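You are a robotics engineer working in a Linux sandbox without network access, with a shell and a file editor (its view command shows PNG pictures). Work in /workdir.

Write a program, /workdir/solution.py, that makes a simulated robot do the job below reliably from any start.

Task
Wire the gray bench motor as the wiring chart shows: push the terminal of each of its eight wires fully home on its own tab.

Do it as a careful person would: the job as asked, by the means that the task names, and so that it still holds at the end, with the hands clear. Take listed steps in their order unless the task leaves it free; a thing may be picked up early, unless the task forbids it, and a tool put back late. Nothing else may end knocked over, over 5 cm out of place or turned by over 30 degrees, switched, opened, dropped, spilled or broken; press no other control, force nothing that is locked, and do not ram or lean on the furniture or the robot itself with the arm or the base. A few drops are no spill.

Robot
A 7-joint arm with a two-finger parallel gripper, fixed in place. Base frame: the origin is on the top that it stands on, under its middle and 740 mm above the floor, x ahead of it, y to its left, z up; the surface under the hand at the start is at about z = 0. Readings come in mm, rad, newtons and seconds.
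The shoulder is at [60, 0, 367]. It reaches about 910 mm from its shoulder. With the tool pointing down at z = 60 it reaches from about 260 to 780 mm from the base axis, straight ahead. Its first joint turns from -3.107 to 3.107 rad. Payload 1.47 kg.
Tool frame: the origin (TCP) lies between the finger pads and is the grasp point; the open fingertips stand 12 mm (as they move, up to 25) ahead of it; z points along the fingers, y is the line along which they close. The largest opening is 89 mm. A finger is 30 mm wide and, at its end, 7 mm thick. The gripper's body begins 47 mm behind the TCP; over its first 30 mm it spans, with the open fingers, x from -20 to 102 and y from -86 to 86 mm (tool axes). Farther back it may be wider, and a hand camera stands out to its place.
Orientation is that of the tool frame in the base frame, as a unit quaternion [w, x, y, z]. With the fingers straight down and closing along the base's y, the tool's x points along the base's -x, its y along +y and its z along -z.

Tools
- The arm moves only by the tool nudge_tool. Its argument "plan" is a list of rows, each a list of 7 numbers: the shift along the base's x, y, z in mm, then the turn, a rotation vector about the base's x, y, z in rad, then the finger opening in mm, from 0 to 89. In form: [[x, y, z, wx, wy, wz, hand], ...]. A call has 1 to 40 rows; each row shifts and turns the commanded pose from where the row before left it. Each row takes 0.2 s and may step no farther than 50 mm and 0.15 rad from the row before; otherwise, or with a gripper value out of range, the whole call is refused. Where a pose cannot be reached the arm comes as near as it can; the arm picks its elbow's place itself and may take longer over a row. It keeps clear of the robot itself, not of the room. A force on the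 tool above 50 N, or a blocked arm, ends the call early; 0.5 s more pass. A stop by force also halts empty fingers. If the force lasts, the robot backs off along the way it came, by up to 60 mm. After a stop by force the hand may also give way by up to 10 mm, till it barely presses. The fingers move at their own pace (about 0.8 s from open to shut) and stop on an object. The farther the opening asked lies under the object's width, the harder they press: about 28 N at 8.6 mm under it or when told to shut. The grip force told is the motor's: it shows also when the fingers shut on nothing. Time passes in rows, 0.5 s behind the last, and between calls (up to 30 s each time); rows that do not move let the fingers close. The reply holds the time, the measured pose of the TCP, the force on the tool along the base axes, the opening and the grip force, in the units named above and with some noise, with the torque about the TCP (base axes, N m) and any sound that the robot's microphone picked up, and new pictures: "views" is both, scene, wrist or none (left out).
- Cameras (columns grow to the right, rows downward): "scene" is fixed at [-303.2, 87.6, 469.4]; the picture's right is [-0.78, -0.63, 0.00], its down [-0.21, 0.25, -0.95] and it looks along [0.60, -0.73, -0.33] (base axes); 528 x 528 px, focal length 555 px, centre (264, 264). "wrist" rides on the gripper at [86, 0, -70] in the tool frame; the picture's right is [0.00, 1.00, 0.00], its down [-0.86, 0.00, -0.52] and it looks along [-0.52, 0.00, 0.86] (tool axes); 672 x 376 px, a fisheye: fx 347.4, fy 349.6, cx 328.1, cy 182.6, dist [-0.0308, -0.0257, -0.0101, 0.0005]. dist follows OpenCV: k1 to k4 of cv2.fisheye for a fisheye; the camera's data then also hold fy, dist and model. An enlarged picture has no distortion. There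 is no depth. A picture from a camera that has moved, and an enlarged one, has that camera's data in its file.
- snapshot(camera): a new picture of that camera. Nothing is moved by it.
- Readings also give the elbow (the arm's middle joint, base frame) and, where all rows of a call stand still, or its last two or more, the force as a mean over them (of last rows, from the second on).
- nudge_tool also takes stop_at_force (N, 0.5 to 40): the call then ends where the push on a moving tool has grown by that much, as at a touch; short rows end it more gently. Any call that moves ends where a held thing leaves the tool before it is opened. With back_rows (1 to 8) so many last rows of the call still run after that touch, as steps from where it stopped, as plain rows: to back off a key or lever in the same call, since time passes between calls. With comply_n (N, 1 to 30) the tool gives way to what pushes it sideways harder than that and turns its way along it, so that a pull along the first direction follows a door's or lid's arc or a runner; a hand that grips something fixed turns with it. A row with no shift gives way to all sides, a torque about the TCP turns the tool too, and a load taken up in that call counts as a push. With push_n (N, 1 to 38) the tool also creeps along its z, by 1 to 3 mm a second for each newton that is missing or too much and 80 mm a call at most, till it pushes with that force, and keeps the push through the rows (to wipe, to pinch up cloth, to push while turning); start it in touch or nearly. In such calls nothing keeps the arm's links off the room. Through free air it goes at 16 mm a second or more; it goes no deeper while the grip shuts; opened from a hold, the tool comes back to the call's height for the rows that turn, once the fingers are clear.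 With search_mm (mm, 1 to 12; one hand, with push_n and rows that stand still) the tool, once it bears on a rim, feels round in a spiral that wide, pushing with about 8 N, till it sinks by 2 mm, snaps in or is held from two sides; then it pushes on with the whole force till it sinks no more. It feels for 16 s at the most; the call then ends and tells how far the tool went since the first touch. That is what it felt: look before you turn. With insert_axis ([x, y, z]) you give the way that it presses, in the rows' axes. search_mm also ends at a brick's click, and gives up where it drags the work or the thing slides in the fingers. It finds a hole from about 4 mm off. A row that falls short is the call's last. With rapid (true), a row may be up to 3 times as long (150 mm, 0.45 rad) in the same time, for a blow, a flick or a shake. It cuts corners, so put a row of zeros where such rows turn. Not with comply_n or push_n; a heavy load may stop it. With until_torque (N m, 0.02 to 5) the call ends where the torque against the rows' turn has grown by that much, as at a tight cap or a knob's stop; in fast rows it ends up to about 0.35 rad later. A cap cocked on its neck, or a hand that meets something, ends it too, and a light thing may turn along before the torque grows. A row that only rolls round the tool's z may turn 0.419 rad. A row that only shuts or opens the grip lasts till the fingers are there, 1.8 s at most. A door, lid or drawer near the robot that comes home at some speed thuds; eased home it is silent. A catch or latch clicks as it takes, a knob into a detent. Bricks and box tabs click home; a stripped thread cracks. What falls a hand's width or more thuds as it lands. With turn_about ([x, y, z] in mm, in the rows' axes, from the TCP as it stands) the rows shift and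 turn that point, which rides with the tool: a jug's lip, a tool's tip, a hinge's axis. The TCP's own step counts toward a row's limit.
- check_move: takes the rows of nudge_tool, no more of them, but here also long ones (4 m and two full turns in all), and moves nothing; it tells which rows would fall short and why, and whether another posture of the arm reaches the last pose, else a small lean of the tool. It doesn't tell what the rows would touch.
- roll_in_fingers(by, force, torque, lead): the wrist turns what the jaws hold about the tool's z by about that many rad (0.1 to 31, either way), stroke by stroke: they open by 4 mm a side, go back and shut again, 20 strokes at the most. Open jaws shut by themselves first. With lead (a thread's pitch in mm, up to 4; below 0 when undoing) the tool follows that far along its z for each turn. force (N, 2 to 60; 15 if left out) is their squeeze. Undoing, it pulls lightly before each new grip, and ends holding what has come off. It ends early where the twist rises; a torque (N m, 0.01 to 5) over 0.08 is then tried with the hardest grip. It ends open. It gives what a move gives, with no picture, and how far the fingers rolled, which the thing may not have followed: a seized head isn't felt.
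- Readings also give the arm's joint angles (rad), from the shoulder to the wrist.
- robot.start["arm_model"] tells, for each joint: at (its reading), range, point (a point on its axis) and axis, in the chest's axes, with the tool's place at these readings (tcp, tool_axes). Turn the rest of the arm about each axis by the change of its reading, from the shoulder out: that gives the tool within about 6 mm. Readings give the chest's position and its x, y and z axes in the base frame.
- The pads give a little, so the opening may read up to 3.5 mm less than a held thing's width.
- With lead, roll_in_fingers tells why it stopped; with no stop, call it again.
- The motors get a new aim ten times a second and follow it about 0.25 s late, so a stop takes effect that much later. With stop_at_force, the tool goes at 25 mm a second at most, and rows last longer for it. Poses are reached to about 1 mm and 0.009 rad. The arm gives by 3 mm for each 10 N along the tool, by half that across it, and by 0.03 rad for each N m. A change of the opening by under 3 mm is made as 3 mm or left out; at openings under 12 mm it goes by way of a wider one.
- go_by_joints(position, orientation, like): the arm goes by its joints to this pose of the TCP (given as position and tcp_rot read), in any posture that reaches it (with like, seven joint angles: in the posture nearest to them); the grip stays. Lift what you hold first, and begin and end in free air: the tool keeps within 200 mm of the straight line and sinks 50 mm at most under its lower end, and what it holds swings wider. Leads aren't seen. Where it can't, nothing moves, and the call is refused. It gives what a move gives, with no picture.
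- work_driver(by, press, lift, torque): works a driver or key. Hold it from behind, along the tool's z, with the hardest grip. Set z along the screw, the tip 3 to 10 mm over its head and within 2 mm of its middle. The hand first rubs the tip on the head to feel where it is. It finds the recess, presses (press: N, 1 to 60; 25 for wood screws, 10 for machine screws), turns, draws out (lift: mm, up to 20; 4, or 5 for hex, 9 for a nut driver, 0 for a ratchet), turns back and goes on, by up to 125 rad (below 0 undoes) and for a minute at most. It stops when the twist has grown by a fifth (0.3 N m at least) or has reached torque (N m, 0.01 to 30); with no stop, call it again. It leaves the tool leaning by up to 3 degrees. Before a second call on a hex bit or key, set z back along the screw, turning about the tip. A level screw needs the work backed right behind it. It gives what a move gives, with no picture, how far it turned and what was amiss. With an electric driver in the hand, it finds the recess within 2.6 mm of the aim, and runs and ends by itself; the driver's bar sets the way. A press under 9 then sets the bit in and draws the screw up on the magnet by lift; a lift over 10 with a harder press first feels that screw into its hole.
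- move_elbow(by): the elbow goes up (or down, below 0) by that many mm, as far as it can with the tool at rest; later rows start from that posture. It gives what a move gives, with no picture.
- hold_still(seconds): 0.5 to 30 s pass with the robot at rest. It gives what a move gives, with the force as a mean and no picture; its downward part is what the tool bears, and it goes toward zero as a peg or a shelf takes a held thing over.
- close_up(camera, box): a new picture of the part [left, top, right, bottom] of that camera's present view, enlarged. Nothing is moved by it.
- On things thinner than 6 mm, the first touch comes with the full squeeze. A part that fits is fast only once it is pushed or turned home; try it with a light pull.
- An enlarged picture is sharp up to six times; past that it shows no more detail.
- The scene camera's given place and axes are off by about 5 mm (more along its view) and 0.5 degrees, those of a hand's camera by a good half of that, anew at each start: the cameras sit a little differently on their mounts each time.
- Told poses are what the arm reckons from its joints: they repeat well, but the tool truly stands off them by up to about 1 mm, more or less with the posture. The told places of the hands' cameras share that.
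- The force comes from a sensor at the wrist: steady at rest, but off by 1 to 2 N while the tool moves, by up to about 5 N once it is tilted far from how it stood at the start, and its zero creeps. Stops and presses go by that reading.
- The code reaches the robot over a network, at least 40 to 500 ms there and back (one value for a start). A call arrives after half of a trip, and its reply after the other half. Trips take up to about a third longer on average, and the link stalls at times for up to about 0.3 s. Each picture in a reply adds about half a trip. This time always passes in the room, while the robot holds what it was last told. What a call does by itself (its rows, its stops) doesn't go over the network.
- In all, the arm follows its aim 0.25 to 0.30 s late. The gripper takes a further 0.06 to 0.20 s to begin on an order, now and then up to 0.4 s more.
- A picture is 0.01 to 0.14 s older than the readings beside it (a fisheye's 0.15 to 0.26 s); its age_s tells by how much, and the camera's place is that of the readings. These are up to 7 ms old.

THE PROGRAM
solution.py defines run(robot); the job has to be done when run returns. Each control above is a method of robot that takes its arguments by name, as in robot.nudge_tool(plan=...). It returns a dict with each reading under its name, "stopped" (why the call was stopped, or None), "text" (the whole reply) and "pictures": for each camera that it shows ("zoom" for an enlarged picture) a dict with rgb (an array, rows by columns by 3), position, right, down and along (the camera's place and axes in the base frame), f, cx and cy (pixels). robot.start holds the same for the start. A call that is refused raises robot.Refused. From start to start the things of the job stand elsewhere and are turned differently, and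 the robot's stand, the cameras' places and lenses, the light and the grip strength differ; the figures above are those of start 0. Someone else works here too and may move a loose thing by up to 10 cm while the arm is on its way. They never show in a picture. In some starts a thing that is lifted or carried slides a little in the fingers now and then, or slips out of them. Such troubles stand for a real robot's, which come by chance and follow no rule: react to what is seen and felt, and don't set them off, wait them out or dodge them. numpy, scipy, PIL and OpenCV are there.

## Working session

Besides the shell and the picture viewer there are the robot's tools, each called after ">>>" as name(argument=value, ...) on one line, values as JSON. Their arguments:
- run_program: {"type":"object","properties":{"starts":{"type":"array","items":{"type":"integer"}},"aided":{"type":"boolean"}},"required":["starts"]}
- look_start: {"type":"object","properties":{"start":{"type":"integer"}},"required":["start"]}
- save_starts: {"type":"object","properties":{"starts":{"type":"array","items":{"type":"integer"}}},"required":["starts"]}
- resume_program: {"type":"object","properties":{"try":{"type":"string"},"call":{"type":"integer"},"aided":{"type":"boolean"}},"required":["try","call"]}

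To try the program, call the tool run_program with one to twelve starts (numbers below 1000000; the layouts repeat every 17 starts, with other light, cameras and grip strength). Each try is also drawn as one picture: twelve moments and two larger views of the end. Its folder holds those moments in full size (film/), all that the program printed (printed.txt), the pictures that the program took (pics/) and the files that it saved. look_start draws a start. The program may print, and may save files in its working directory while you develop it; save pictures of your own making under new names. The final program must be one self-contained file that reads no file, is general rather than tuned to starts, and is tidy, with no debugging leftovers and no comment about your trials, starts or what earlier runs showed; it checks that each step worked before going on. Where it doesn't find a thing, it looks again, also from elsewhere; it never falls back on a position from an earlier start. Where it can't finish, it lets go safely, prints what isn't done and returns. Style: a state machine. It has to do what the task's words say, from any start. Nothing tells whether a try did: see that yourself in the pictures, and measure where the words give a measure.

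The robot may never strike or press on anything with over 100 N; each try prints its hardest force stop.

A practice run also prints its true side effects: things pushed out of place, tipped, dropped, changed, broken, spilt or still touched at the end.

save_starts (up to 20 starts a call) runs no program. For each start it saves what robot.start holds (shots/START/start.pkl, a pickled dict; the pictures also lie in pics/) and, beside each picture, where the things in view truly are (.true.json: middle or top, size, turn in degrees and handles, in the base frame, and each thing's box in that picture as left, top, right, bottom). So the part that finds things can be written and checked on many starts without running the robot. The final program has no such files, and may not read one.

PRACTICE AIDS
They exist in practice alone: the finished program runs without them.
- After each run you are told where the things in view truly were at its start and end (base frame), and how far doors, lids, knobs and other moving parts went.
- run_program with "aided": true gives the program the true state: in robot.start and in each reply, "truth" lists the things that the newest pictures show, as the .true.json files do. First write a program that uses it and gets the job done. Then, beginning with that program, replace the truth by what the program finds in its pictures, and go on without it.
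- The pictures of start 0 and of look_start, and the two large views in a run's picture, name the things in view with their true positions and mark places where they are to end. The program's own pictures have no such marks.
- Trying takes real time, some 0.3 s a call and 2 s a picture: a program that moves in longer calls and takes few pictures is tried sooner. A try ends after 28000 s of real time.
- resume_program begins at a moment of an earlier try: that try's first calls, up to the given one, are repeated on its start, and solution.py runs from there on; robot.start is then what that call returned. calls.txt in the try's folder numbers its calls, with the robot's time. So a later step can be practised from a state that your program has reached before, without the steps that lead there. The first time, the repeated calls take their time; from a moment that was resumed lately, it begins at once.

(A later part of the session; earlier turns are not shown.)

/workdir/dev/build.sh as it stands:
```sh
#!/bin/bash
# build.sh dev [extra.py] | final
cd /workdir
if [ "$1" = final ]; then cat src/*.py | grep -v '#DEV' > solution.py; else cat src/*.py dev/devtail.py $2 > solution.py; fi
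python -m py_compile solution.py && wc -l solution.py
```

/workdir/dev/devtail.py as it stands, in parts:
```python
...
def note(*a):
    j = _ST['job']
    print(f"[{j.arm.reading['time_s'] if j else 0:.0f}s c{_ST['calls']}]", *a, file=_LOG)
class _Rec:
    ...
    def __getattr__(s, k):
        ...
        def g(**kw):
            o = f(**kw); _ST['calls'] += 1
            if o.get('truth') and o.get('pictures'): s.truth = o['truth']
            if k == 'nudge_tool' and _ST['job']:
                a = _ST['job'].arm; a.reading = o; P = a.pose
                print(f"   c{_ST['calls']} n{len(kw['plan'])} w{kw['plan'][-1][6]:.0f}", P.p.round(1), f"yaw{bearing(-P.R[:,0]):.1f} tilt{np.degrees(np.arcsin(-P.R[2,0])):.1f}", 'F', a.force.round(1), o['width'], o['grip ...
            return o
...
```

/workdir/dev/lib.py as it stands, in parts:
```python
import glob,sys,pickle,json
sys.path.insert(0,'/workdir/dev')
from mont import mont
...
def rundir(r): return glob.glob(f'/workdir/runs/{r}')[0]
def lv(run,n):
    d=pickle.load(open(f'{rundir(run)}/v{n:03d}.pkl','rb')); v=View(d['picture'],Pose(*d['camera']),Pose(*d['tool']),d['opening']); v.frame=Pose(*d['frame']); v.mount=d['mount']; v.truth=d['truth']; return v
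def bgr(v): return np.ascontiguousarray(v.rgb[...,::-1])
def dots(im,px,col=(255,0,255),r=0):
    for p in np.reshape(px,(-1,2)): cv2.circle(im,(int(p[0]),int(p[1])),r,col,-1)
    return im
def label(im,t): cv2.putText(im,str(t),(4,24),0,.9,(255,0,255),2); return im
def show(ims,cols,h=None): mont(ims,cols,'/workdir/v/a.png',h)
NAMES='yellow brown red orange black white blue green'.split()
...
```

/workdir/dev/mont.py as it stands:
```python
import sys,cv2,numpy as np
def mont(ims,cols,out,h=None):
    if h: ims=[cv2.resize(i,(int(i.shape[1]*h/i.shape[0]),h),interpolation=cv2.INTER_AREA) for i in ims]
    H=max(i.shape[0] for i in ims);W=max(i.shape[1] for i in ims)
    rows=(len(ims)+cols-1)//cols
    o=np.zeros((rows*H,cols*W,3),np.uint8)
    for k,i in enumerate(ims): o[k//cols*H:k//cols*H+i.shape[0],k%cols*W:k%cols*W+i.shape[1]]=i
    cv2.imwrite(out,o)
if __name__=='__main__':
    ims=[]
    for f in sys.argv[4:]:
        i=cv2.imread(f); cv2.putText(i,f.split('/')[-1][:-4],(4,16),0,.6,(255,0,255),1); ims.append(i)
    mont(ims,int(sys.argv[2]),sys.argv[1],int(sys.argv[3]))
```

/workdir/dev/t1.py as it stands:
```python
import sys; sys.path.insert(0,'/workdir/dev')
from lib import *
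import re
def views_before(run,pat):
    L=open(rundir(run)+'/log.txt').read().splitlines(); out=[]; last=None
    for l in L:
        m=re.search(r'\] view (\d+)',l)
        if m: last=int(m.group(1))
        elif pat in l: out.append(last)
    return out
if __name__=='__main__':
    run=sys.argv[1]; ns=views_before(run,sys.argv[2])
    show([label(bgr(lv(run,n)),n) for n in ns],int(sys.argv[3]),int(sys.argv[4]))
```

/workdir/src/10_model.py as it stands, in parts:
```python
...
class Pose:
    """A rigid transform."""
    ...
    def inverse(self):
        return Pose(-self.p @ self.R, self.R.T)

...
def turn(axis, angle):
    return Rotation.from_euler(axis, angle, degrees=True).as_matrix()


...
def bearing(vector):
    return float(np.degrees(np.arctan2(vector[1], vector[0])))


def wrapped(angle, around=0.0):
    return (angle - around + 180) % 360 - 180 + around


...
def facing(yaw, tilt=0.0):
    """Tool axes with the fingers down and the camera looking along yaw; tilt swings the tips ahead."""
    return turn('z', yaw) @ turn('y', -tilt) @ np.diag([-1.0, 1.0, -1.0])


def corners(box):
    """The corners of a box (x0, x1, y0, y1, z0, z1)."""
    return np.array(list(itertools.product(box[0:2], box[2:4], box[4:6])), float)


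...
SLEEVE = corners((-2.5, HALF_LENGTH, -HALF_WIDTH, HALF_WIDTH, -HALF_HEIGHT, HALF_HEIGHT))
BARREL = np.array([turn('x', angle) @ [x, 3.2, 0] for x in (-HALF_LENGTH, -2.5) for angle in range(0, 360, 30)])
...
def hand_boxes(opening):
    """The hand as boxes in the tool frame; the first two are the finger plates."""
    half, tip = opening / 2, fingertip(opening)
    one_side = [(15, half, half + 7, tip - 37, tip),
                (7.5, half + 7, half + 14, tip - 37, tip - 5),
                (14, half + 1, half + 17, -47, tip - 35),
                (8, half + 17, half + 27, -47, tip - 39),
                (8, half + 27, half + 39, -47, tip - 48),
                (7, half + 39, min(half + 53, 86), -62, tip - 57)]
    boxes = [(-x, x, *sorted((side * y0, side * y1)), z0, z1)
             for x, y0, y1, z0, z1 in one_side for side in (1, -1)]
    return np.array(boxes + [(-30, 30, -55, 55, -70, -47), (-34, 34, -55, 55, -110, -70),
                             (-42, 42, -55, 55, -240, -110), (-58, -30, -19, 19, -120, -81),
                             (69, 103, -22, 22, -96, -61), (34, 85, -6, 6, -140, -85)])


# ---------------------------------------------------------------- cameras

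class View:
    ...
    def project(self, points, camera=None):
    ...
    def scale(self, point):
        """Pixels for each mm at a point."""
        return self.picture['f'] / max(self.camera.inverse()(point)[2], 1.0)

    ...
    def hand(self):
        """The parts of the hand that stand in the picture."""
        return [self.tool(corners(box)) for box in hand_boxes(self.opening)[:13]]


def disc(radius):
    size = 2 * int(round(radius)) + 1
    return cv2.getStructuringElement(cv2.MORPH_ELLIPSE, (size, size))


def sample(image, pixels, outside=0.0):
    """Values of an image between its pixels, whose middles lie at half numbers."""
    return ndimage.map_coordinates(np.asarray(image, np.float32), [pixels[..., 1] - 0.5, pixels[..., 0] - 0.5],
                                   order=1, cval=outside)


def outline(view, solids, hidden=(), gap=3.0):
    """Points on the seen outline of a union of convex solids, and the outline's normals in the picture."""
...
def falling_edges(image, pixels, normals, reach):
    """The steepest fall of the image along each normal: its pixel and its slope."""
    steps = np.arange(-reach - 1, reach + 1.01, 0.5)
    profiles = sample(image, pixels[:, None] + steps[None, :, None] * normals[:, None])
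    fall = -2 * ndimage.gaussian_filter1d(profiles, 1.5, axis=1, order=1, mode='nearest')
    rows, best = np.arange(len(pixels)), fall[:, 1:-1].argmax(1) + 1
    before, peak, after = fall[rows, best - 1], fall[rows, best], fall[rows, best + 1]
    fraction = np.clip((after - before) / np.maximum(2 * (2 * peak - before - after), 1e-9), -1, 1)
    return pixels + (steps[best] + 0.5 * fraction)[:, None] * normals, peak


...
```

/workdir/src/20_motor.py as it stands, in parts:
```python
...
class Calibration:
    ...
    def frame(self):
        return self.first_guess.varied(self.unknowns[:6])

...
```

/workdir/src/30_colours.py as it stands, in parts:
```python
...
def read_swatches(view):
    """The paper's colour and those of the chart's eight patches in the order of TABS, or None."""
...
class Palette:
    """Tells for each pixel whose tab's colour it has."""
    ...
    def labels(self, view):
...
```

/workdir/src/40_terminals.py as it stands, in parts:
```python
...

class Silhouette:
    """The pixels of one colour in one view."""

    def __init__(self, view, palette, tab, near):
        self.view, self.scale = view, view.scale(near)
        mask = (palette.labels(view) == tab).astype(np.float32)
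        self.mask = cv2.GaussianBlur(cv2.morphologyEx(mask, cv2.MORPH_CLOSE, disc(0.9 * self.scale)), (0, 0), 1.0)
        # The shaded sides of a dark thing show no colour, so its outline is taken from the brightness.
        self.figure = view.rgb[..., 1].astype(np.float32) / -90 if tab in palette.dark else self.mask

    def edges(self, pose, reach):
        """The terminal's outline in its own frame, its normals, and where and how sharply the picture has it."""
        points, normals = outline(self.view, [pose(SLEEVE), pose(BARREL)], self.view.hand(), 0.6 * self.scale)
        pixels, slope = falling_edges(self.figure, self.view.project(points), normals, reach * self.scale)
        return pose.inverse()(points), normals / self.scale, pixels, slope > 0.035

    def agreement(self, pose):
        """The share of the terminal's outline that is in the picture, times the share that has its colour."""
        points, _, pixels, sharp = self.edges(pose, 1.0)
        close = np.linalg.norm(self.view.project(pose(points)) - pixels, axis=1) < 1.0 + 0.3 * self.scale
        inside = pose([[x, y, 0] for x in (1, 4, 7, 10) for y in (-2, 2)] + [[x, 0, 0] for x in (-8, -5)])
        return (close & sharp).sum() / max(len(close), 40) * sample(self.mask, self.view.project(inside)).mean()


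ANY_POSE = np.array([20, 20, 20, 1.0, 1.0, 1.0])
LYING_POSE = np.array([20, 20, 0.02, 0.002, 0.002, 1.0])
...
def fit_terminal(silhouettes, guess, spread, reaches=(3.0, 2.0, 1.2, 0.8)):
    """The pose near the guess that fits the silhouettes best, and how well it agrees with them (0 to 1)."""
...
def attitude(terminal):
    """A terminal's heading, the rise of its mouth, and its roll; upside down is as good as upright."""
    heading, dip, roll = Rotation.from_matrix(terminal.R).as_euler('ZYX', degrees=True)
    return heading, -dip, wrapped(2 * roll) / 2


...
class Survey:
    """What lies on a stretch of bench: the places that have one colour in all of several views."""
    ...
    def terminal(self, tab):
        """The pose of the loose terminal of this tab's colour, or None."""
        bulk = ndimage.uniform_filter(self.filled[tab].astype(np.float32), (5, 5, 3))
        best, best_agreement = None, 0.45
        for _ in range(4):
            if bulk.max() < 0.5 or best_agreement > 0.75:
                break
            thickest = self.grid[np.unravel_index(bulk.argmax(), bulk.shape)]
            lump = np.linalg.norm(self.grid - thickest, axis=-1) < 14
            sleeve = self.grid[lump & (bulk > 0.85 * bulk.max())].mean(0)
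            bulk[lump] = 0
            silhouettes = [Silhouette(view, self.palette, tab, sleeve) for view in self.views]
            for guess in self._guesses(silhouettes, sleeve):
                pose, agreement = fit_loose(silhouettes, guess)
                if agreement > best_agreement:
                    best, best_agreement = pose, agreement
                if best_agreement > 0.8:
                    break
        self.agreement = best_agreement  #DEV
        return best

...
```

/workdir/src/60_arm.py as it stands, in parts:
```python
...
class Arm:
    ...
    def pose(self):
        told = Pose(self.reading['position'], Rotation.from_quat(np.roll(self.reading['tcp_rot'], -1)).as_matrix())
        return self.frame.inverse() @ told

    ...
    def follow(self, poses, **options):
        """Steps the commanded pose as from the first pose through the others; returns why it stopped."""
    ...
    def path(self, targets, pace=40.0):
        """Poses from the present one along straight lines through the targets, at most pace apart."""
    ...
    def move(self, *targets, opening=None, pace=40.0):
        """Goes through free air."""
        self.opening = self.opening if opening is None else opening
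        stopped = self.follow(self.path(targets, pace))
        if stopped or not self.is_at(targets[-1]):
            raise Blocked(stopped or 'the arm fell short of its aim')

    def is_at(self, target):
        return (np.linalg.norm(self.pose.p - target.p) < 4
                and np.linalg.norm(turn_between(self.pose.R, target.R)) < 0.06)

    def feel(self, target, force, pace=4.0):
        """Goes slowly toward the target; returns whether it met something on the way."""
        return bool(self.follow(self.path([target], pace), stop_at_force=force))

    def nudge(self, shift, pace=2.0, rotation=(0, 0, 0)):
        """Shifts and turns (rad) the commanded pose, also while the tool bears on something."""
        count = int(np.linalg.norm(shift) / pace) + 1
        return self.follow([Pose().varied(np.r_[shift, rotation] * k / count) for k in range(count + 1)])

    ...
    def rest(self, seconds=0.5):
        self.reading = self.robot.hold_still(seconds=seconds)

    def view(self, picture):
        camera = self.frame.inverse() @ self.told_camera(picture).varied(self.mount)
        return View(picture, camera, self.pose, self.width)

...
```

View /workdir/v/a.png

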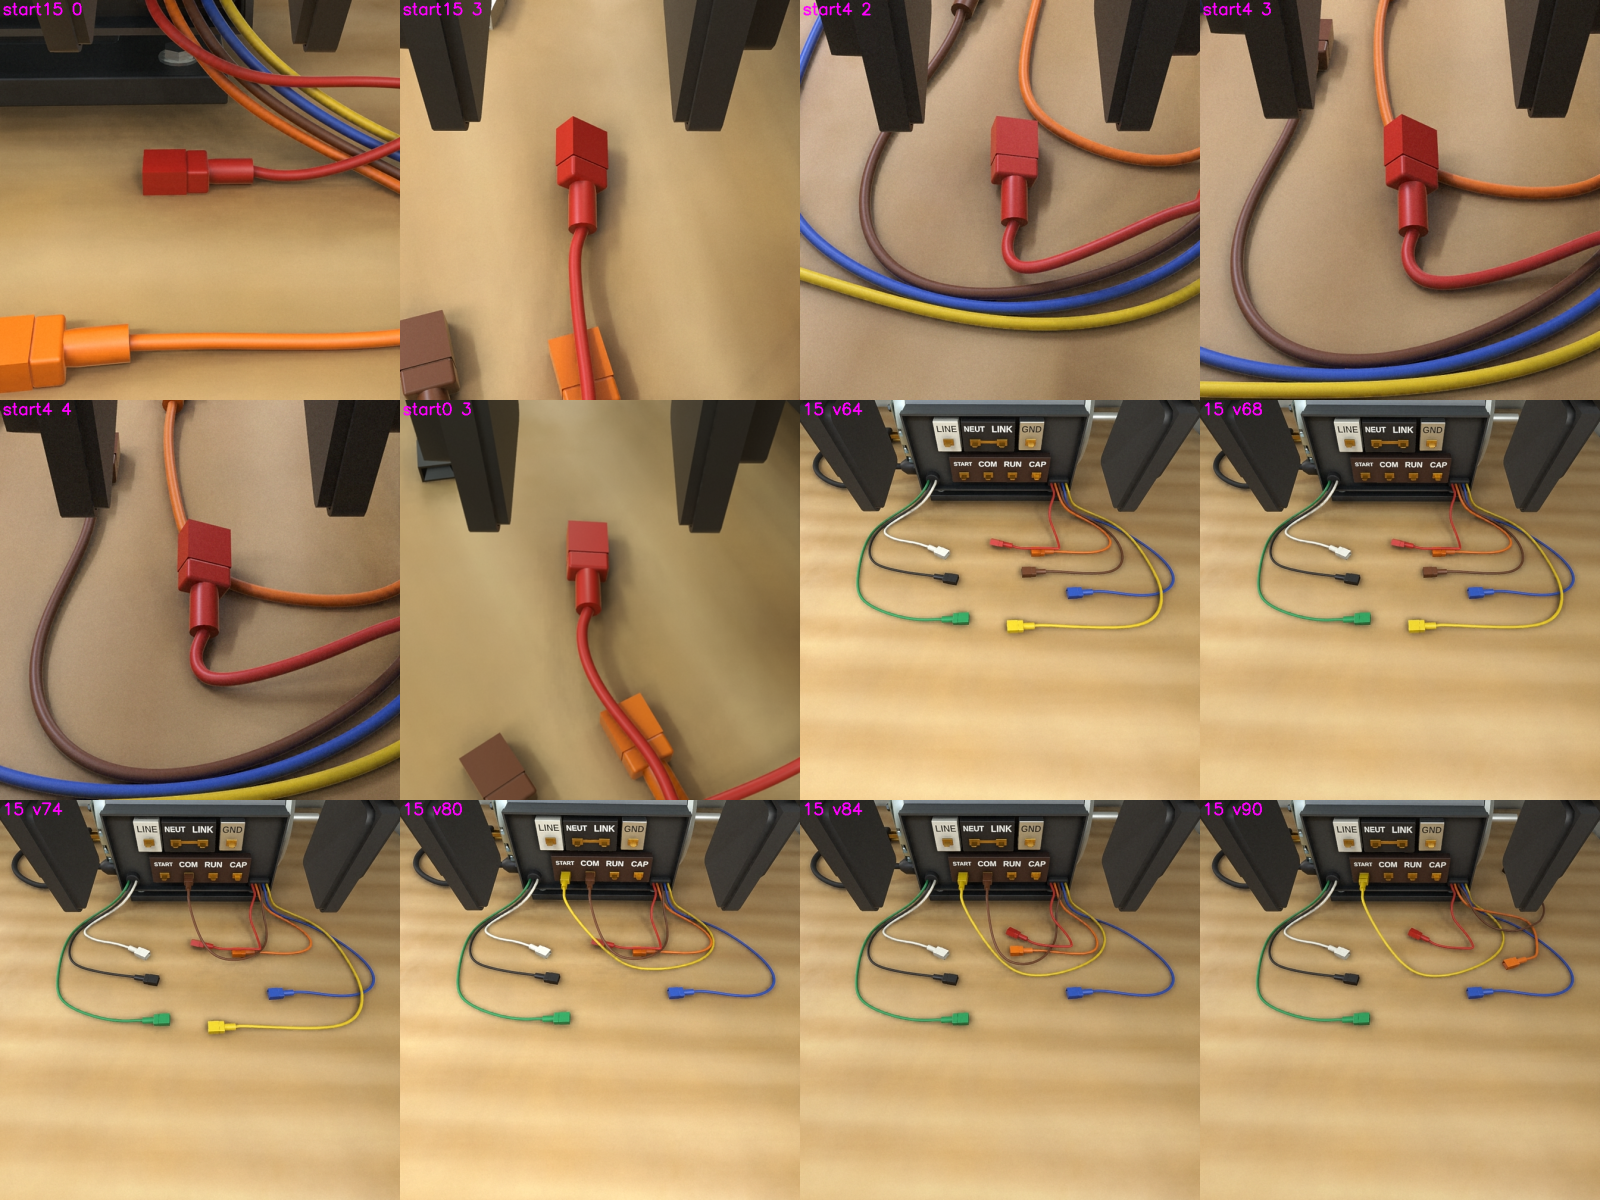

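```bash
cd /workdir && python - <<'E'
import re
s=open('src/60_arm.py').read()
s=s.replace('''        stopped = self.follow(self.path(targets, pace))
        if stopped or not self.is_at(targets[-1]):
''','''        stopped = self.follow(self.path(targets, pace))
        if not stopped and not self.is_at(targets[-1]):
            note('short', self.reading['text'][:300])  #DEV
            self.rest()
            note('rested', self.pose.p)  #DEV
            stopped = self.follow(self.path(targets[-1:], pace))
        if stopped or not self.is_at(targets[-1]):
''')
open('src/60_arm.py','w').write(s)
s=open('dev/devtail.py').read()
s=s.replace('''f"j7={o['joint angles'][6]:.2f}"''','''"j%.1f,%.1f,%.1f,%.1f"%tuple(o['joint angles'][k] for k in (2,4,5,6))''')
open('dev/devtail.py','w').write(s)
E
cat > dev/e_common.py <<'E'

def t_all(j):
    j.robot.snapshot(camera='wrist'); return {t['name']:t for t in j.robot.truth}
def t_frame(j):
    T={t['name']:t for t in j.robot.truth}
    w=np.array(max(T['white motor wire']['corners'],key=lambda p:p[2])); r=np.array(max(T['yellow motor wire']['corners'],key=lambda p:p[2]))
    H=round((bearing(w-r)-90)/90)*90; R=turn('z',H); o=w-R@[4.5,82.5,0]; o[2]=0
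    return Pose(o,R)
def t_term(j,T,name,near):
    t=T[name+' spade terminal']; p=j.arm.frame.inverse()(t['centre']); h=t['yaw']+90-bearing(j.arm.frame.R[:,0]); h=wrapped(2*h,2*near)/2
    return Pose(p,turn('z',h)),f"({p[0]:.0f},{p[1]:.0f},{p[2]:.0f}) h{h:.0f} t{t['tilt']} top{t['foot_top_z'][1]:.0f}"
E
cat > dev/e1.py <<'E'

def DEVMAIN(j):
    arm=j.arm; arm.frame=t_frame(j)
    arm.move(Pose([-130,0,300],facing(0)),opening=17.)
    r=j.robot.check_move(plan=[[0,0,-50,0,0,0,17],[0,0,0,0,0,-1.5,17],[0,0,0,0,0,-1.5,17]]); note({k:v for k,v in r.items()})
    r=j.robot.check_move(plan=[[0,0,-50,0,0,0,17],[0,0,0,0,0,4.0,17]]); note({k:v for k,v in r.items()})
    for yaw,Y,w in ((90,-30,17),(90,-85,17),(90,-85,13),(90,-112,17),(90,-140,17),(75,-85,17),(60,-50,17),(45,-50,17),(30,-50,17),(15,-85,17),(0,-85,17),(60,-100,17),(45,-100,17),(30,-100,17)):
        arm.move(Pose([-90,Y,arm.pose.p[2] if arm.pose.p[2]<100 else 60],facing(yaw)),opening=float(w))
        arm.move(Pose([-90,Y,34],facing(yaw))); arm.rest()
        arm.feel(Pose([-15,Y,34],facing(yaw)),5,2)
        arm.nudge([3,0,0]); f=arm.force; tq=np.array(arm.reading['ft_torque'])@arm.frame.R
        note('touch',yaw,Y,w,arm.pose.p,f,tq,'lever y,z',round(-tq[2]/f[0]*1000),round(tq[1]/f[0]*1000))
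        arm.nudge([-3,0,0]); arm.move(Pose([-90,Y,40],facing(yaw)))
E
cat dev/e_common.py dev/e1.py > /tmp/x.py; dev/build.sh dev /tmp/x.py
```

```text
1199 solution.py
```

>>> run_program(starts=[6], aided=true)

```text
start 6: the program ran to its end; ended at 65 s after 36 calls; force stops 0; side effects: wm wire yellow is still touched; picture: runs/017_start6/film.png
truly, at the start (base frame, mm): white motor wire middle [325.0, -380.0, 12.0]; white spade terminal middle [305.0, -408.0, 3.0], turned -175.0 degrees; black motor wire middle [312.0, -386.0, 10.0]; black spade terminal middle [279.0, -466.0, 3.0], turned 174.0 degrees; green motor wire middle [269.0, -366.0, 8.0]; green spade terminal middle [175.0, -440.0, 3.0], turned -174.0 degrees; red motor wire middle [327.0, -598.0, 14.0]; red spade terminal middle [312.0, -559.0, 3.0], turned 6.0 degrees; orange motor wire middle [317.0, -627.0, 10.0]; orange spade terminal middle [282.0, -598.0, 3.0], turned -2.0 degrees; brown motor wire middle [307.0, -624.0, 8.0]; brown spade terminal middle [280.0, -552.0, 3.0], turned -5.0 degrees; blue motor wire middle [284.0, -630.0, 7.0]; blue spade terminal middle [232.0, -538.0, 3.0], turned 2.0 degrees; yellow motor wire middle [254.0, -642.0, 6.0]; yellow spade terminal middle [163.0, -539.0, 3.0], turned -3.0 degrees
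truly, at the end (base frame, mm): white motor wire middle [325.0, -380.0, 12.0]; white spade terminal middle [305.0, -408.0, 3.0], turned -175.0 degrees; black motor wire middle [312.0, -386.0, 10.0]; black spade terminal middle [279.0, -466.0, 3.0], turned 174.0 degrees; green motor wire middle [269.0, -366.0, 8.0]; green spade terminal middle [175.0, -440.0, 3.0], turned -174.0 degrees; red motor wire middle [330.0, -599.0, 13.0]; red spade terminal middle [312.0, -560.0, 3.0], turned 12.0 degrees; orange motor wire middle [317.0, -627.0, 10.0]; orange spade terminal middle [282.0, -598.0, 3.0], turned -3.0 degrees; brown motor wire middle [307.0, -624.0, 8.0]; brown spade terminal middle [280.0, -552.0, 3.0], turned -5.0 degrees; blue motor wire middle [284.0, -630.0, 7.0]; blue spade terminal middle [232.0, -538.0, 3.0], turned 2.0 degrees; yellow motor wire middle [266.0, -639.0, 6.0]; yellow spade terminal middle [163.0, -539.0, 3.0], turned -2.0 degrees
solution.py:1198: RuntimeWarning: invalid value encountered in scalar divide
  note('touch',yaw,Y,w,arm.pose.p,f,tq,'lever y,z',round(-tq[2]/f[0]*1000),round(tq[1]/f[0]*1000))
Traceback (most recent call last):
  File "solution.py", line 1165, in run
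    (DEVMAIN if 'DEVMAIN' in globals() else Job.run)(j)
    ~~~~~~~~~~~~~~~~~~~~~~~~~~~~~~~~~~~~~~~~~~~~~~~~^^^
  File "solution.py", line 1198, in DEVMAIN
    note('touch',yaw,Y,w,arm.pose.p,f,tq,'lever y,z',round(-tq[2]/f[0]*1000),round(tq[1]/f[0]*1000))
                                                     ~~~~~^^^^^^^^^^^^^^^^^^
ValueError: cannot convert float NaN to integer
```

```bash
cd /workdir && grep "^\[" runs/017_start6/log.txt | cut -c1-900
```

```text
[1s c2] {'stopped': None, 'text': 'would fall short: row 3 (row 3: joint 7 at its end (1 is at the shoulder); short by 2.0 mm and 1.065 rad; another posture of the arm reaches the last pose)', 'would fall short': 'row 3 (row 3: joint 7 at its end (1 is at the shoulder); short by 2.0 mm and 1.065 rad; another posture of the arm reaches the last pose)', 'truth': [{'name': 'white motor wire', 'centre': [325.0, -380.0, 12.0], 'corners': [[295.0, -355.0, 2.0], [357.0, -422.0, 43.0], [364.0, -423.0, 44.0], [318.0, -345.0, 2.0]], 'top_z': 44.0}, {'name': 'white spade terminal', 'centre': [305.0, -408.0, 3.0], 'size': [11.0, 7.0, 27.0], 'yaw': -175.0, 'tilt': 90, 'foot_top_z': [0.0, 7.0]}, {'name': 'black motor wire', 'centre': [312.0, -386.0, 10.0], 'corners': [[283.0, -365.0, 1.0], [280.0, -452.0, 3.0], [364.0, -418.0, 44.0], [323.0, -344.0, 2.0]], 'top_z': 44.0}, {'name': 'black spade termina
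[1s c3] {'stopped': None, 'text': 'every row is in reach', 'every row is in reach': '', 'truth': [{'name': 'white motor wire', 'centre': [325.0, -380.0, 12.0], 'corners': [[295.0, -355.0, 2.0], [357.0, -422.0, 43.0], [364.0, -423.0, 44.0], [318.0, -345.0, 2.0]], 'top_z': 44.0}, {'name': 'white spade terminal', 'centre': [305.0, -408.0, 3.0], 'size': [11.0, 7.0, 27.0], 'yaw': -175.0, 'tilt': 90, 'foot_top_z': [0.0, 7.0]}, {'name': 'black motor wire', 'centre': [312.0, -386.0, 10.0], 'corners': [[283.0, -365.0, 1.0], [280.0, -452.0, 3.0], [364.0, -418.0, 44.0], [323.0, -344.0, 2.0]], 'top_z': 44.0}, {'name': 'black spade terminal', 'centre': [279.0, -466.0, 3.0], 'size': [11.0, 7.0, 27.0], 'yaw': 174.0, 'tilt': 90, 'foot_top_z': [0.0, 7.0]}, {'name': 'green motor wire', 'centre': [269.0, -366.0, 8.0], 'corners': [[199.0, -359.0, 1.0], [173.0, -426.0, 3.0], [364.0, -413.0, 44.0], [334.0, -3
[13s c8] touch 90 -30 17 [-61.1 -29.3  32.7] [-6.7  1.7  0. ] [-0.11 -0.43  0.06] lever y,z 9 64
[25s c15] touch 90 -85 17 [-46.4 -85.7  34.4] [-5.1  1.5  1.5] [-0.01 -0.3   0.15] lever y,z 29 59
[37s c22] touch 90 -85 13 [-45.2 -85.5  33.7] [-4.4  0.3 -0.2] [-0.04 -0.29 -0.02] lever y,z -5 66
[50s c29] touch 90 -112 17 [ -39.8 -113.    33.7] [-3.4 -2.8 -0.1] [ 0.2  -0.18 -0.06] lever y,z -18 53
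[65s c36] Traceback (most recent call last):
[65s c36] END cpu 0.580327219
```

```bash
cd /workdir && cat > dev/e1.py <<'E'

def DEVMAIN(j):
    arm=j.arm; arm.frame=t_frame(j)
    arm.move(Pose([-130,0,300],facing(0)),opening=17.)
    for yaw,Y,w,z in ((90,-45,17,29),(90,-55,17,29),(90,-65,17,29),(90,-15,17,29),(90,13,17,29),(75,-85,17,34),(60,-85,17,34),(45,-85,17,34),(30,-85,17,34),(15,-85,17,34),(0,-85,17,34),(60,-40,17,34),(45,-40,17,34),(30,-40,17,34),(60,0,17,34),(45,0,17,34),(30,0,17,34),(90,90,17,34),(60,100,17,34),(-90,90,17,34),(-90,90,35,34),(-90,90,60,34)):
        arm.move(Pose([-90,Y,arm.pose.p[2] if arm.pose.p[2]<100 else 60],facing(yaw)),opening=float(w))
        arm.move(Pose([-85,Y,z],facing(yaw))); arm.rest()
        arm.feel(Pose([-15,Y,z],facing(yaw)),5,2); p=arm.pose.p
        arm.nudge([6,0,0]); f=arm.force+1e-3; tq=np.array(arm.reading['ft_torque'])@arm.frame.R
        note('touch',yaw,Y,w,p,arm.pose.p,f,tq,'lever y,z',round(-tq[2]/f[0]*1000),round(tq[1]/f[0]*1000))
        arm.nudge([-6,0,0]); arm.move(Pose([-90,Y,40],facing(yaw)))
E
cat dev/e_common.py dev/e1.py > /tmp/x.py; dev/build.sh dev /tmp/x.py
```

```text
1197 solution.py
```

>>> run_program(starts=[7], aided=true)

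```text
start 7: the program ran to its end; ended at 311 s after 155 calls; force stops 0; side effects: none; picture: runs/018_start7/film.png
truly, at the start (base frame, mm): white motor wire middle [321.0, -382.0, 13.0]; white spade terminal middle [286.0, -415.0, 3.0], turned -177.0 degrees; black motor wire middle [302.0, -360.0, 9.0]; black spade terminal middle [249.0, -403.0, 3.0], turned 180.0 degrees; green motor wire middle [257.0, -383.0, 9.0]; green spade terminal middle [173.0, -475.0, 3.0], turned -179.0 degrees; red motor wire middle [328.0, -606.0, 15.0]; red spade terminal middle [306.0, -574.0, 3.0], turned -1.0 degrees; orange motor wire middle [309.0, -607.0, 10.0]; orange spade terminal middle [276.0, -550.0, 3.0], turned -4.0 degrees; brown motor wire middle [295.0, -626.0, 8.0]; brown spade terminal middle [246.0, -560.0, 3.0], turned 1.0 degrees; blue motor wire middle [279.0, -644.0, 7.0]; blue spade terminal middle [216.0, -567.0, 3.0], turned 3.0 degrees; yellow motor wire middle [257.0, -654.0, 6.0]; yellow spade terminal middle [168.0, -563.0, 3.0], turned -7.0 degrees
truly, at the end (base frame, mm): white motor wire middle [321.0, -382.0, 13.0]; white spade terminal middle [286.0, -415.0, 3.0], turned -177.0 degrees; black motor wire middle [302.0, -360.0, 9.0]; black spade terminal middle [249.0, -403.0, 3.0], turned 180.0 degrees; green motor wire middle [257.0, -383.0, 9.0]; green spade terminal middle [173.0, -475.0, 3.0], turned -179.0 degrees; red motor wire middle [331.0, -605.0, 15.0]; red spade terminal middle [323.0, -572.0, 3.0], turned -16.0 degrees; orange motor wire middle [316.0, -606.0, 10.0]; orange spade terminal middle [304.0, -550.0, 3.0], turned -21.0 degrees; brown motor wire middle [296.0, -626.0, 8.0]; brown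 spade terminal middle [246.0, -560.0, 3.0], turned 1.0 degrees; blue motor wire middle [279.0, -644.0, 7.0]; blue spade terminal middle [216.0, -567.0, 3.0], turned 3.0 degrees; yellow motor wire middle [257.0, -654.0, 6.0]; yellow spade terminal middle [168.0, -563.0, 3.0], turned -7.0 degrees
```

```bash
cd /workdir && grep "^\[" runs/018_start7/log.txt | cut -c1-200
```

```text
[14s c6] touch 90 -45 17 [-59.7 -45.4  31.5] [-59.1 -45.8  31.5] [-8.2  3.1  8.3] [ 0.  -0.3  0.1] lever y,z 12 37
[26s c13] touch 90 -55 17 [-59.3 -56.   31.2] [-58.2 -56.4  31.5] [-7.4  4.1  6.9] [ 0.01 -0.2   0.15] lever y,z 20 27
[38s c20] touch 90 -65 17 [-58.3 -65.4  28.4] [-57.8 -65.9  28.3] [-8.3  3.1  3.3] [-0.15 -0.55  0.22] lever y,z 27 66
[50s c27] touch 90 -15 17 [-59.3 -15.3  28.6] [-58.6 -15.2  28. ] [-7.4  1.9  0.3] [-0.17 -0.54  0.02] lever y,z 3 73
[62s c34] touch 90 13 17 [-59.   12.3  29.1] [-58.5  12.3  28.7] [-7.7  1.8  0.5] [-0.13 -0.55  0.  ] lever y,z 0 71
[78s c41] touch 75 -85 17 [-49.2 -85.4  34.6] [-45.8 -86.1  35.1] [-3.6 -2.9  0. ] [ 0.13 -0.13 -0.15] lever y,z -42 36
[92s c48] touch 60 -85 17 [-43.8 -85.6  34. ] [-43.  -87.2  33.8] [-7.2 -1.2  0.1] [ 0.11 -0.46 -0.08] lever y,z -11 64
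[106s c55] touch 45 -85 17 [-44.4 -85.1  33. ] [-43.2 -85.7  32.7] [-6.9  1.7 -0.1] [-0.11 -0.57  0.29] lever y,z 42 83
[121s c62] touch 30 -85 17 [-49.3 -86.2  34.1] [-48.6 -85.7  33. ] [-6.4  0.9 -0.1] [-0.09 -0.58  0.15] lever y,z 23 91
[134s c69] touch 15 -85 17 [-50.9 -85.7  34. ] [-50.3 -85.   33.1] [-6.4  0.7 -0.7] [-0.06 -0.57  0.06] lever y,z 9 89
[148s c76] touch 0 -85 17 [-49.2 -86.   34.1] [-48.4 -85.7  33.3] [-6.8  1.4  1. ] [-0.11 -0.63  0.04] lever y,z 6 93
[163s c83] touch 60 -40 17 [-47.1 -40.1  33.7] [-46.2 -40.6  33. ] [-8.1 -0.6  0.9] [ 0.02 -0.58 -0.08] lever y,z -10 72
[177s c90] touch 45 -40 17 [-48.7 -39.7  33.7] [-47.7 -39.9  33.2] [-8.1  1.9  0.1] [-0.15 -0.7   0.31] lever y,z 38 86
[190s c97] touch 30 -40 17 [-53.5 -40.4  34.2] [-53.  -40.6  33.7] [-6.4  0.8 -0.6] [-0.04 -0.5   0.15] lever y,z 23 78
[203s c104] touch 60 0 17 [-56.1  -0.5  34.1] [-55.4  -1.1  33.6] [-7.9 -0.3 -0.2] [ 0.02 -0.56 -0.03] lever y,z -4 71
[218s c111] touch 45 0 17 [-48.9   0.1  33. ] [-48.4   0.3  32.9] [-8.8  3.7  0.3] [-0.2  -0.69  0.  ] lever y,z 0 78
[231s c118] touch 30 0 17 [-53.5  -0.2  33.5] [-52.9  -0.7  33.5] [-7.1  1.3  0.7] [-0.1  -0.64  0.18] lever y,z 25 90
[248s c125] touch 90 90 17 [-48.3  90.4  33.8] [-47.6  90.   33.1] [-8.3  2.  -0.2] [-0.11 -0.64 -0.02] lever y,z -2 77
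[263s c132] touch 60 100 17 [-46.3 100.9  33.1] [-45.4 101.   33.3] [-8.7  3.2 -0.1] [-0.2  -0.49 -0.09] lever y,z -10 56
[282s c139] touch -90 90 17 [-46.6  90.4  33.2] [-45.7  90.3  33.2] [-9.4  1.6  0.7] [-0.07 -0.5   0.06] lever y,z 6 53
[295s c146] touch -90 90 35 [-53.8  90.   33.7] [-52.9  89.8  33.8] [-9.5  1.8  1.8] [-0.11 -0.67  0.08] lever y,z 8 71
[308s c153] touch -90 90 60 [-63.4  90.4  34.2] [-62.8  89.9  33.7] [-8.8  2.2  2.2] [-0.13 -0.68  0.12] lever y,z 14 77
[311s c155] END cpu 1.07369602
```

```bash
cd /workdir && python - <<'E'
s=open('src/10_model.py').read()
old=s[s.index("                (7, half + 39, min(half + 53"):s.index("# ---------------------------------------------------------------- cameras")]
new='''                (8, half + 27, 46 + 0.9 * half, -70, tip - 57)]
    boxes = [(-x, x, *sorted((side * y0, side * y1)), z0, z1)
             for x, y0, y1, z0, z1 in one_side for side in (1, -1)]
    body = [(-22, 22, -43, 43, -77, -47), (-14, 14, -51, 51, -110, -47), (-30, 30, -37, 37, -240, -77),
            (-42, 42, -22, 22, -240, -77), (-22, 22, -48, 48, -240, -110), (-55, -30, -15, 15, -120, -81)]
    camera = [(69, 103, -22, 22, -96, -61), (34, 85, -6, 6, -140, -85)]
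    return np.array(boxes + body + camera)


'''
s=s.replace(old,new)
s=s.replace('''    """The steepest fall of the image along each normal: its pixel and its slope."""
    steps = np.arange(-reach - 1, reach + 1.01, 0.5)
    profiles = sample(image, pixels[:, None] + steps[None, :, None] * normals[:, None])
    fall = -2 * ndimage.gaussian_filter1d(profiles, 1.5, axis=1, order=1, mode='nearest')
''','''    """The steepest fall of a grey image, or change of a coloured one, along each normal: its pixel and slope."""
    steps = np.arange(-reach - 1, reach + 1.01, 0.5)
    lines = pixels[:, None] + steps[None, :, None] * normals[:, None]
    profiles = [sample(channel, lines) for channel in cv2.split(image)]
    falls = -2 * ndimage.gaussian_filter1d(profiles, 1.5, axis=2, order=1, mode='nearest')
    fall = falls[0] if len(falls) == 1 else np.linalg.norm(falls, axis=0)
''')
open('src/10_model.py','w').write(s)
s=open('src/40_terminals.py').read()
old=s[s.index("class Silhouette:"):s.index("ANY_POSE =")]
new='''class Contours:
    """The edges in one view, whatever their colours."""

    def __init__(self, view, near):
        self.view, self.scale = view, view.scale(near)
        self.figure = 1.6 * np.log(cv2.GaussianBlur(view.rgb.astype(np.float32), (0, 0), 1.2) + 25)

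    def edges(self, pose, reach):
        """The terminal's outline in its own frame, its normals, and where and how sharply the picture has it."""
        points, normals = outline(self.view, [pose(SLEEVE), pose(BARREL)], self.view.hand(), 0.6 * self.scale)
        pixels, slope = falling_edges(self.figure, self.view.project(points), normals, reach * self.scale)
        return pose.inverse()(points), normals / self.scale, pixels, slope > 0.035

    def agreement(self, pose):
        """The share of the terminal's outline that is in the picture."""
        points, _, pixels, sharp = self.edges(pose, 1.0)
        close = np.linalg.norm(self.view.project(pose(points)) - pixels, axis=1) < 1.0 + 0.3 * self.scale
        return (close & sharp).sum() / max(len(close), 40)


class Silhouette(Contours):
    """The pixels of one colour in one view."""

    def __init__(self, view, near, palette, tab):
        super().__init__(view, near)
        mask = (palette.labels(view) == tab).astype(np.float32)
        self.mask = cv2.GaussianBlur(cv2.morphologyEx(mask, cv2.MORPH_CLOSE, disc(0.9 * self.scale)), (0, 0), 1.0)
        # The shaded sides of a dark thing show no colour, so its outline is taken from the brightness.
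        self.figure = view.rgb[..., 1].astype(np.float32) / -90 if tab in palette.dark else self.mask

    def agreement(self, pose):
        """The share of the terminal's outline that is in the picture, times the share that has its colour."""
        inside = pose([[x, y, 0] for x in (1, 4, 7, 10) for y in (-2, 2)] + [[x, 0, 0] for x in (-8, -5)])
        return super().agreement(pose) * sample(self.mask, self.view.project(inside)).mean()


'''
s=s.replace(old,new).replace("Silhouette(view, self.palette, tab, sleeve)","Silhouette(view, sleeve, self.palette, tab)")
open('src/40_terminals.py','w').write(s)
E
cat > dev/hf.py <<'E'
import sys; sys.path.insert(0,'/workdir/dev')
from lib import *
import re,time
ims=[]
for run in sys.argv[1:]:
    L=open(rundir(run)+'/log.txt').read().splitlines(); last=None; k=0
    for l in L:
        m=re.search(r'\] view (\d+)',l)
        if m: last=int(m.group(1))
        elif '] hold [' in l:
            k+=1
            if k%2==0: continue
            h=np.array(re.search(r'hold \[([^\]]*)\]',l).group(1).split(),float); t=np.array(eval(re.search(r'array\((\[[^\]]*\])',l).group(1)))
            v=lv(run,last); hold=Pose(h,facing(180*(h[0]>0)).T); g=v.tool@hold; C=Contours(v,g.p); t0=time.time()
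            res=[fit_terminal([C],g@Pose([dx,0,0]),np.array([3,1,1.0,.3,.3,.1]),(1.5,1.0,0.6)) for dx in (0,-2.5,2.5,-5,5)]
            seen,a=max(res,key=lambda r:r[1]); m=v.tool.inverse()@seen
            print(run[4:],last,h,t,m.p,np.round(attitude(seen),1),np.round([r[1] for r in res],2),l.split(',')[-1])
            ims.append(label(dots(bgr(v),v.project(seen(C.edges(seen,1)[0])),r=2),last))
show(ims,4,330)
E
python dev/hf.py 016_start6 016_start0 016_start15
```

```text
start6 28 [-11.91   0.    24.02] [-11.78  -0.79  23.6 ] [-12.51  -0.94  24.4 ] [86.4  1.7 -0. ] [0.78 0.65 0.82 0.35 0.41]  90)
start6 50 [-11.81   0.    25.92] [-16.34   0.09  25.48] [-16.23  -0.78  25.99] [91.   2.2  0.3] [0.28 0.45 0.89 0.59 0.89]  91)
start6 62 [-12.45   0.    23.68] [-11.96  -0.05  23.03] [-12.01  -0.8   23.9 ] [85.9  1.7  0. ] [0.82 0.81 0.51 0.59 0.48]  91)
start6 68 [-12.57   0.    25.38] [-13.36  -0.45  25.31] [-13.41  -0.97  25.72] [75.8  1.2  0.4] [0.76 0.38 0.78 0.35 0.3 ]  90)
start6 74 [11.52  0.   22.91] [11.37 -0.35 22.65] [11.86 -1.08 22.95] [-86.1  -1.7  -0.9] [0.96 0.83 0.96 0.62 0.58]  91)
start6 80 [11.67  0.   23.37] [10.12  0.02 21.97] [10.24 -0.82 23.16] [-110.3   -2.1   -1.3] [0.93 0.92 0.63 0.85 0.6 ]  92)
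start6 86 [11.39  0.   23.73] [10.05 -0.54 23.1 ] [11.3  -0.93 23.77] [-85.6  -2.7  -1.1] [0.98 0.91 0.64 0.41 0.63]  90)
start6 92 [-11.79   0.    26.5 ] [15.66 -0.51 26.18] [-9.14  0.55 26.48] [87.8  7.9 16. ] [0.12 0.3  0.19 0.26 0.13]  89)
start0 34 [-11.9    0.    22.56] [-9.68 -0.21 20.24] [-12.6    0.34  22.72] [61.6 -3.3  0.4] [0.9  0.72 0.91 0.31 0.51]  85)
start15 70 [-12.28   0.    22.56] [-10.35   1.96  22.32] [-13.32  -0.68  23.  ] [92.1 -0.5  0.4] [0.84 0.59 0.89 0.23 0.46]  91)
start15 76 [-11.88   0.    22.89] [-10.69   1.02  22.69] [-11.62  -0.98  23.22] [91.9  0.4 -0.3] [0.89 0.87 0.41 0.32 0.36]  90)
start15 100 [-11.73   0.    24.16] [-14.47   1.2   24.04] [-15.67  -0.65  24.14] [107.5  -0.4   0.8] [0.39 0.56 0.72 0.54 0.72]  89)
```

View /workdir/v/a.png

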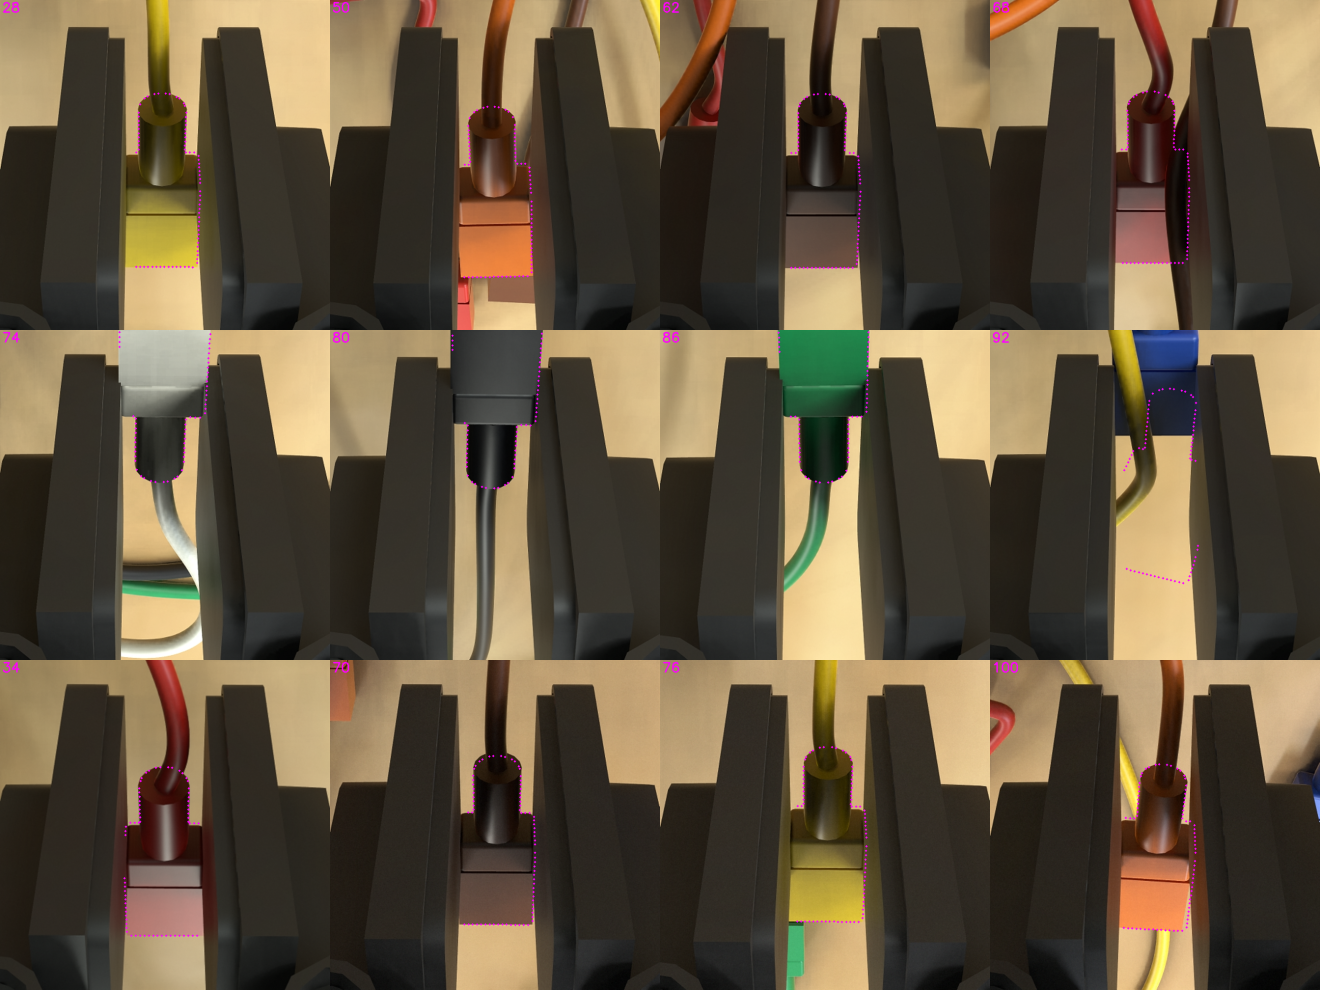

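```bash
cd /workdir && python - <<'E'
import sys; sys.path.insert(0,'/workdir/dev')
from lib import *
from t1 import views_before
for n in (28,29,62,63,86,87):
    v=lv('016_start6',n); e=v.tool.inverse()@v.camera
    g=v.rgb.mean(2); tips=v.project(v.tool([[15,-12.5,21],[15,12.5,21]])); row=g[int(tips[0,1])]
    px,sl=falling_edges(-g.astype(np.float32),tips,np.array([[-1.,0],[1,0]]),30)
    print(n,e.p,(px-tips)[:,0]/v.scale(v.tool([15,0,21])),v.picture['f'])
print()
for run in ('016_start0','016_start4','016_start6','016_start15'):
    seen=set()
    L=open(rundir(run)+'/log.txt').read().splitlines(); tabs=[int(l.split()[-1]) for l in L if '== approach' in l]
    for tab,n in list(zip(tabs,views_before(run,'close look')))[:5]:
        V=[lv(run,k) for k in range(n-3,n+1)]
        if 'pal' not in seen: pal=Palette(*read_swatches(lv(run,11)),np.median(lv(run,10).rgb.reshape(-1,3),axis=0)); seen.add('pal')
        t=[t for t in V[-1].truth if t['name']==NAMES[tab]+' spade terminal'][0]; p=V[0].frame.inverse()(t['centre'])
        S=Survey(V[:3],pal,corners((p[0]-30,min(p[0]+30,0),p[1]-30,p[1]+30,0,20))); g=S.terminal(tab)
        sil=[Silhouette(v,g.p,pal,tab) for v in V]
        a,aa=fit_terminal(sil[:3],g,ANY_POSE,(1.2,.8)); b,ba=fit_terminal(sil,g,ANY_POSE,(2,1.2,.8))
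        print(run[4:],tab,p.round(1),t['tilt'],t['foot_top_z'],'| survey',(a.p-p).round(1),np.round(attitude(a))[1:],'| joint',(b.p-p).round(1),np.round(attitude(b))[1:],round(ba,2))
E
```

```text
28 [ 89.29  -4.   -71.11] [-0.55 -1.39] 1940.8
29 [ 88.55  -2.84 -70.56] [ 0.62 -0.6 ] 1961.0
62 [ 89.32  -3.77 -70.84] [-0.31 -1.17] 1940.8
63 [ 88.89  -2.9  -70.65] [ 0.46 -0.61] 1948.3
86 [ 89.28  -3.89 -71.02] [-0.68 -1.23] 1961.0
87 [ 90.36  -3.42 -70.9 ] [-0.31 -0.55] 1940.8

start0 2 [-48.7 -84.1   3.1] 90 [0.0, 7.0] | survey [0.3 0.1 0.4] [2. 3.] | joint [-0.5  0.7  1.4] [ 4. 10.] 0.78
start0 5 [-49.5  50.9   3. ] 90 [0.0, 7.0] | survey [-0.2  0.9  2.2] [-2.  5.] | joint [0.6 1.7 1. ] [-2. -2.] 0.8
start0 5 [-73.6  70.8   4. ] 91 [0.0, 7.0] | survey [ 0.5 -0.   0.8] [ 1. -6.] | joint [1.1 0.9 0.7] [ 2. -5.] 0.76
start0 2 [-70.2  10.8   5. ] 84 [0.0, 10.0] | survey [ 0.7  0.5 -0.3] [-7. -3.] | joint [-0.8  0.8  1.5] [-8. -1.] 0.76
start4 2 [-25.2 -81.7   3. ] 90 [0.0, 7.0] | survey [-0.8 -0.8  0.4] [-1.  3.] | joint [-0.9 -0.7  0.4] [-1.  2.] 0.97
start4 5 [-78.5  34.2   2.9] 90 [0.0, 7.0] | survey [-0.2 -0.   0.8] [-1. -2.] | joint [-0.  -0.1  0.8] [-0. -4.] 0.87
start4 2 [ -68.  -139.8    5. ] 97 [-1.0, 11.0] | survey [-0.2 -0.3 -0.8] [6. 3.] | joint [-0.3 -0.4 -0.7] [ 4. 12.] 0.96
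start4 2 [ -70.  -125.8    7. ] 106 [-3.0, 16.0] | survey [-0.1 -0.9 -1.1] [14. 38.] | joint [-0.3 -0.6 -0.7] [14. 38.] 0.94
start4 2 [ -71.1 -122.8    6. ] 105 [-2.0, 15.0] | survey [-0.3 -0.5 -0.4] [15. 20.] | joint [-0.7 -0.4  0. ] [14. 22.] 0.94
start6 2 [-47.6 -52.8   3.4] 90 [0.0, 7.0] | survey [ 0.4 -0.   0.3] [ 0. -0.] | joint [ 0.5 -0.2 -0.2] [-1.  0.] 0.94
start6 4 [-80.6  40.2   3.4] 90 [0.0, 7.0] | survey [-0.1  0.2 -0.2] [-1. -1.] | joint [-0.1  0.1 -0.2] [ 0. -1.] 0.96
start6 0 [-196.6  -32.8    3.3] 90 [0.0, 7.0] | survey [ 0.2 -0.3  0.4] [2. 5.] | joint [ 0.3 -0.5  0.2] [1. 6.] 0.8
start6 3 [-88.6 -77.8   3.4] 90 [0.0, 7.0] | survey [-0.2 -0.2  0.3] [1. 6.] | joint [-0.2 -0.5  0.2] [-0.  4.] 0.74
start6 3 [-88.6 -77.8   3.4] 90 [0.0, 7.0] | survey [-0.2 -0.1  0.7] [1. 7.] | joint [-0.2 -0.2  0.7] [1. 5.] 0.81
start15 2 [-25.3 -78.6   3.1] 90 [0.0, 7.0] | survey [0.5 0.9 0.7] [-1.  0.] | joint [0.4 0.8 1.2] [-1.  1.] 0.91
start15 5 [-47.2  40.4   3.1] 90 [0.0, 7.0] | survey [-0.   0.9  1.5] [-2. -2.] | joint [-0.2  0.8  2.2] [-1. -5.] 0.91
start15 5 [-73.2  63.5   3.1] 90 [0.0, 7.0] | survey [-0.2  0.9  1.7] [-0.  0.] | joint [-0.1  1.3  1.4] [-3.  1.] 0.95
start15 2 [-70.2   1.5   6.1] 94 [-1.0, 13.0] | survey [0.2 0.6 0.2] [ 2. 40.] | joint [0.3 0.7 0.1] [ 1. 40.] 0.76
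start15 2 [-70.2   1.5   6.1] 94 [-1.0, 13.0] | survey [0.3 0.6 0.3] [ 2. 41.] | joint [0.3 0.6 0.2] [ 1. 41.] 0.76
```

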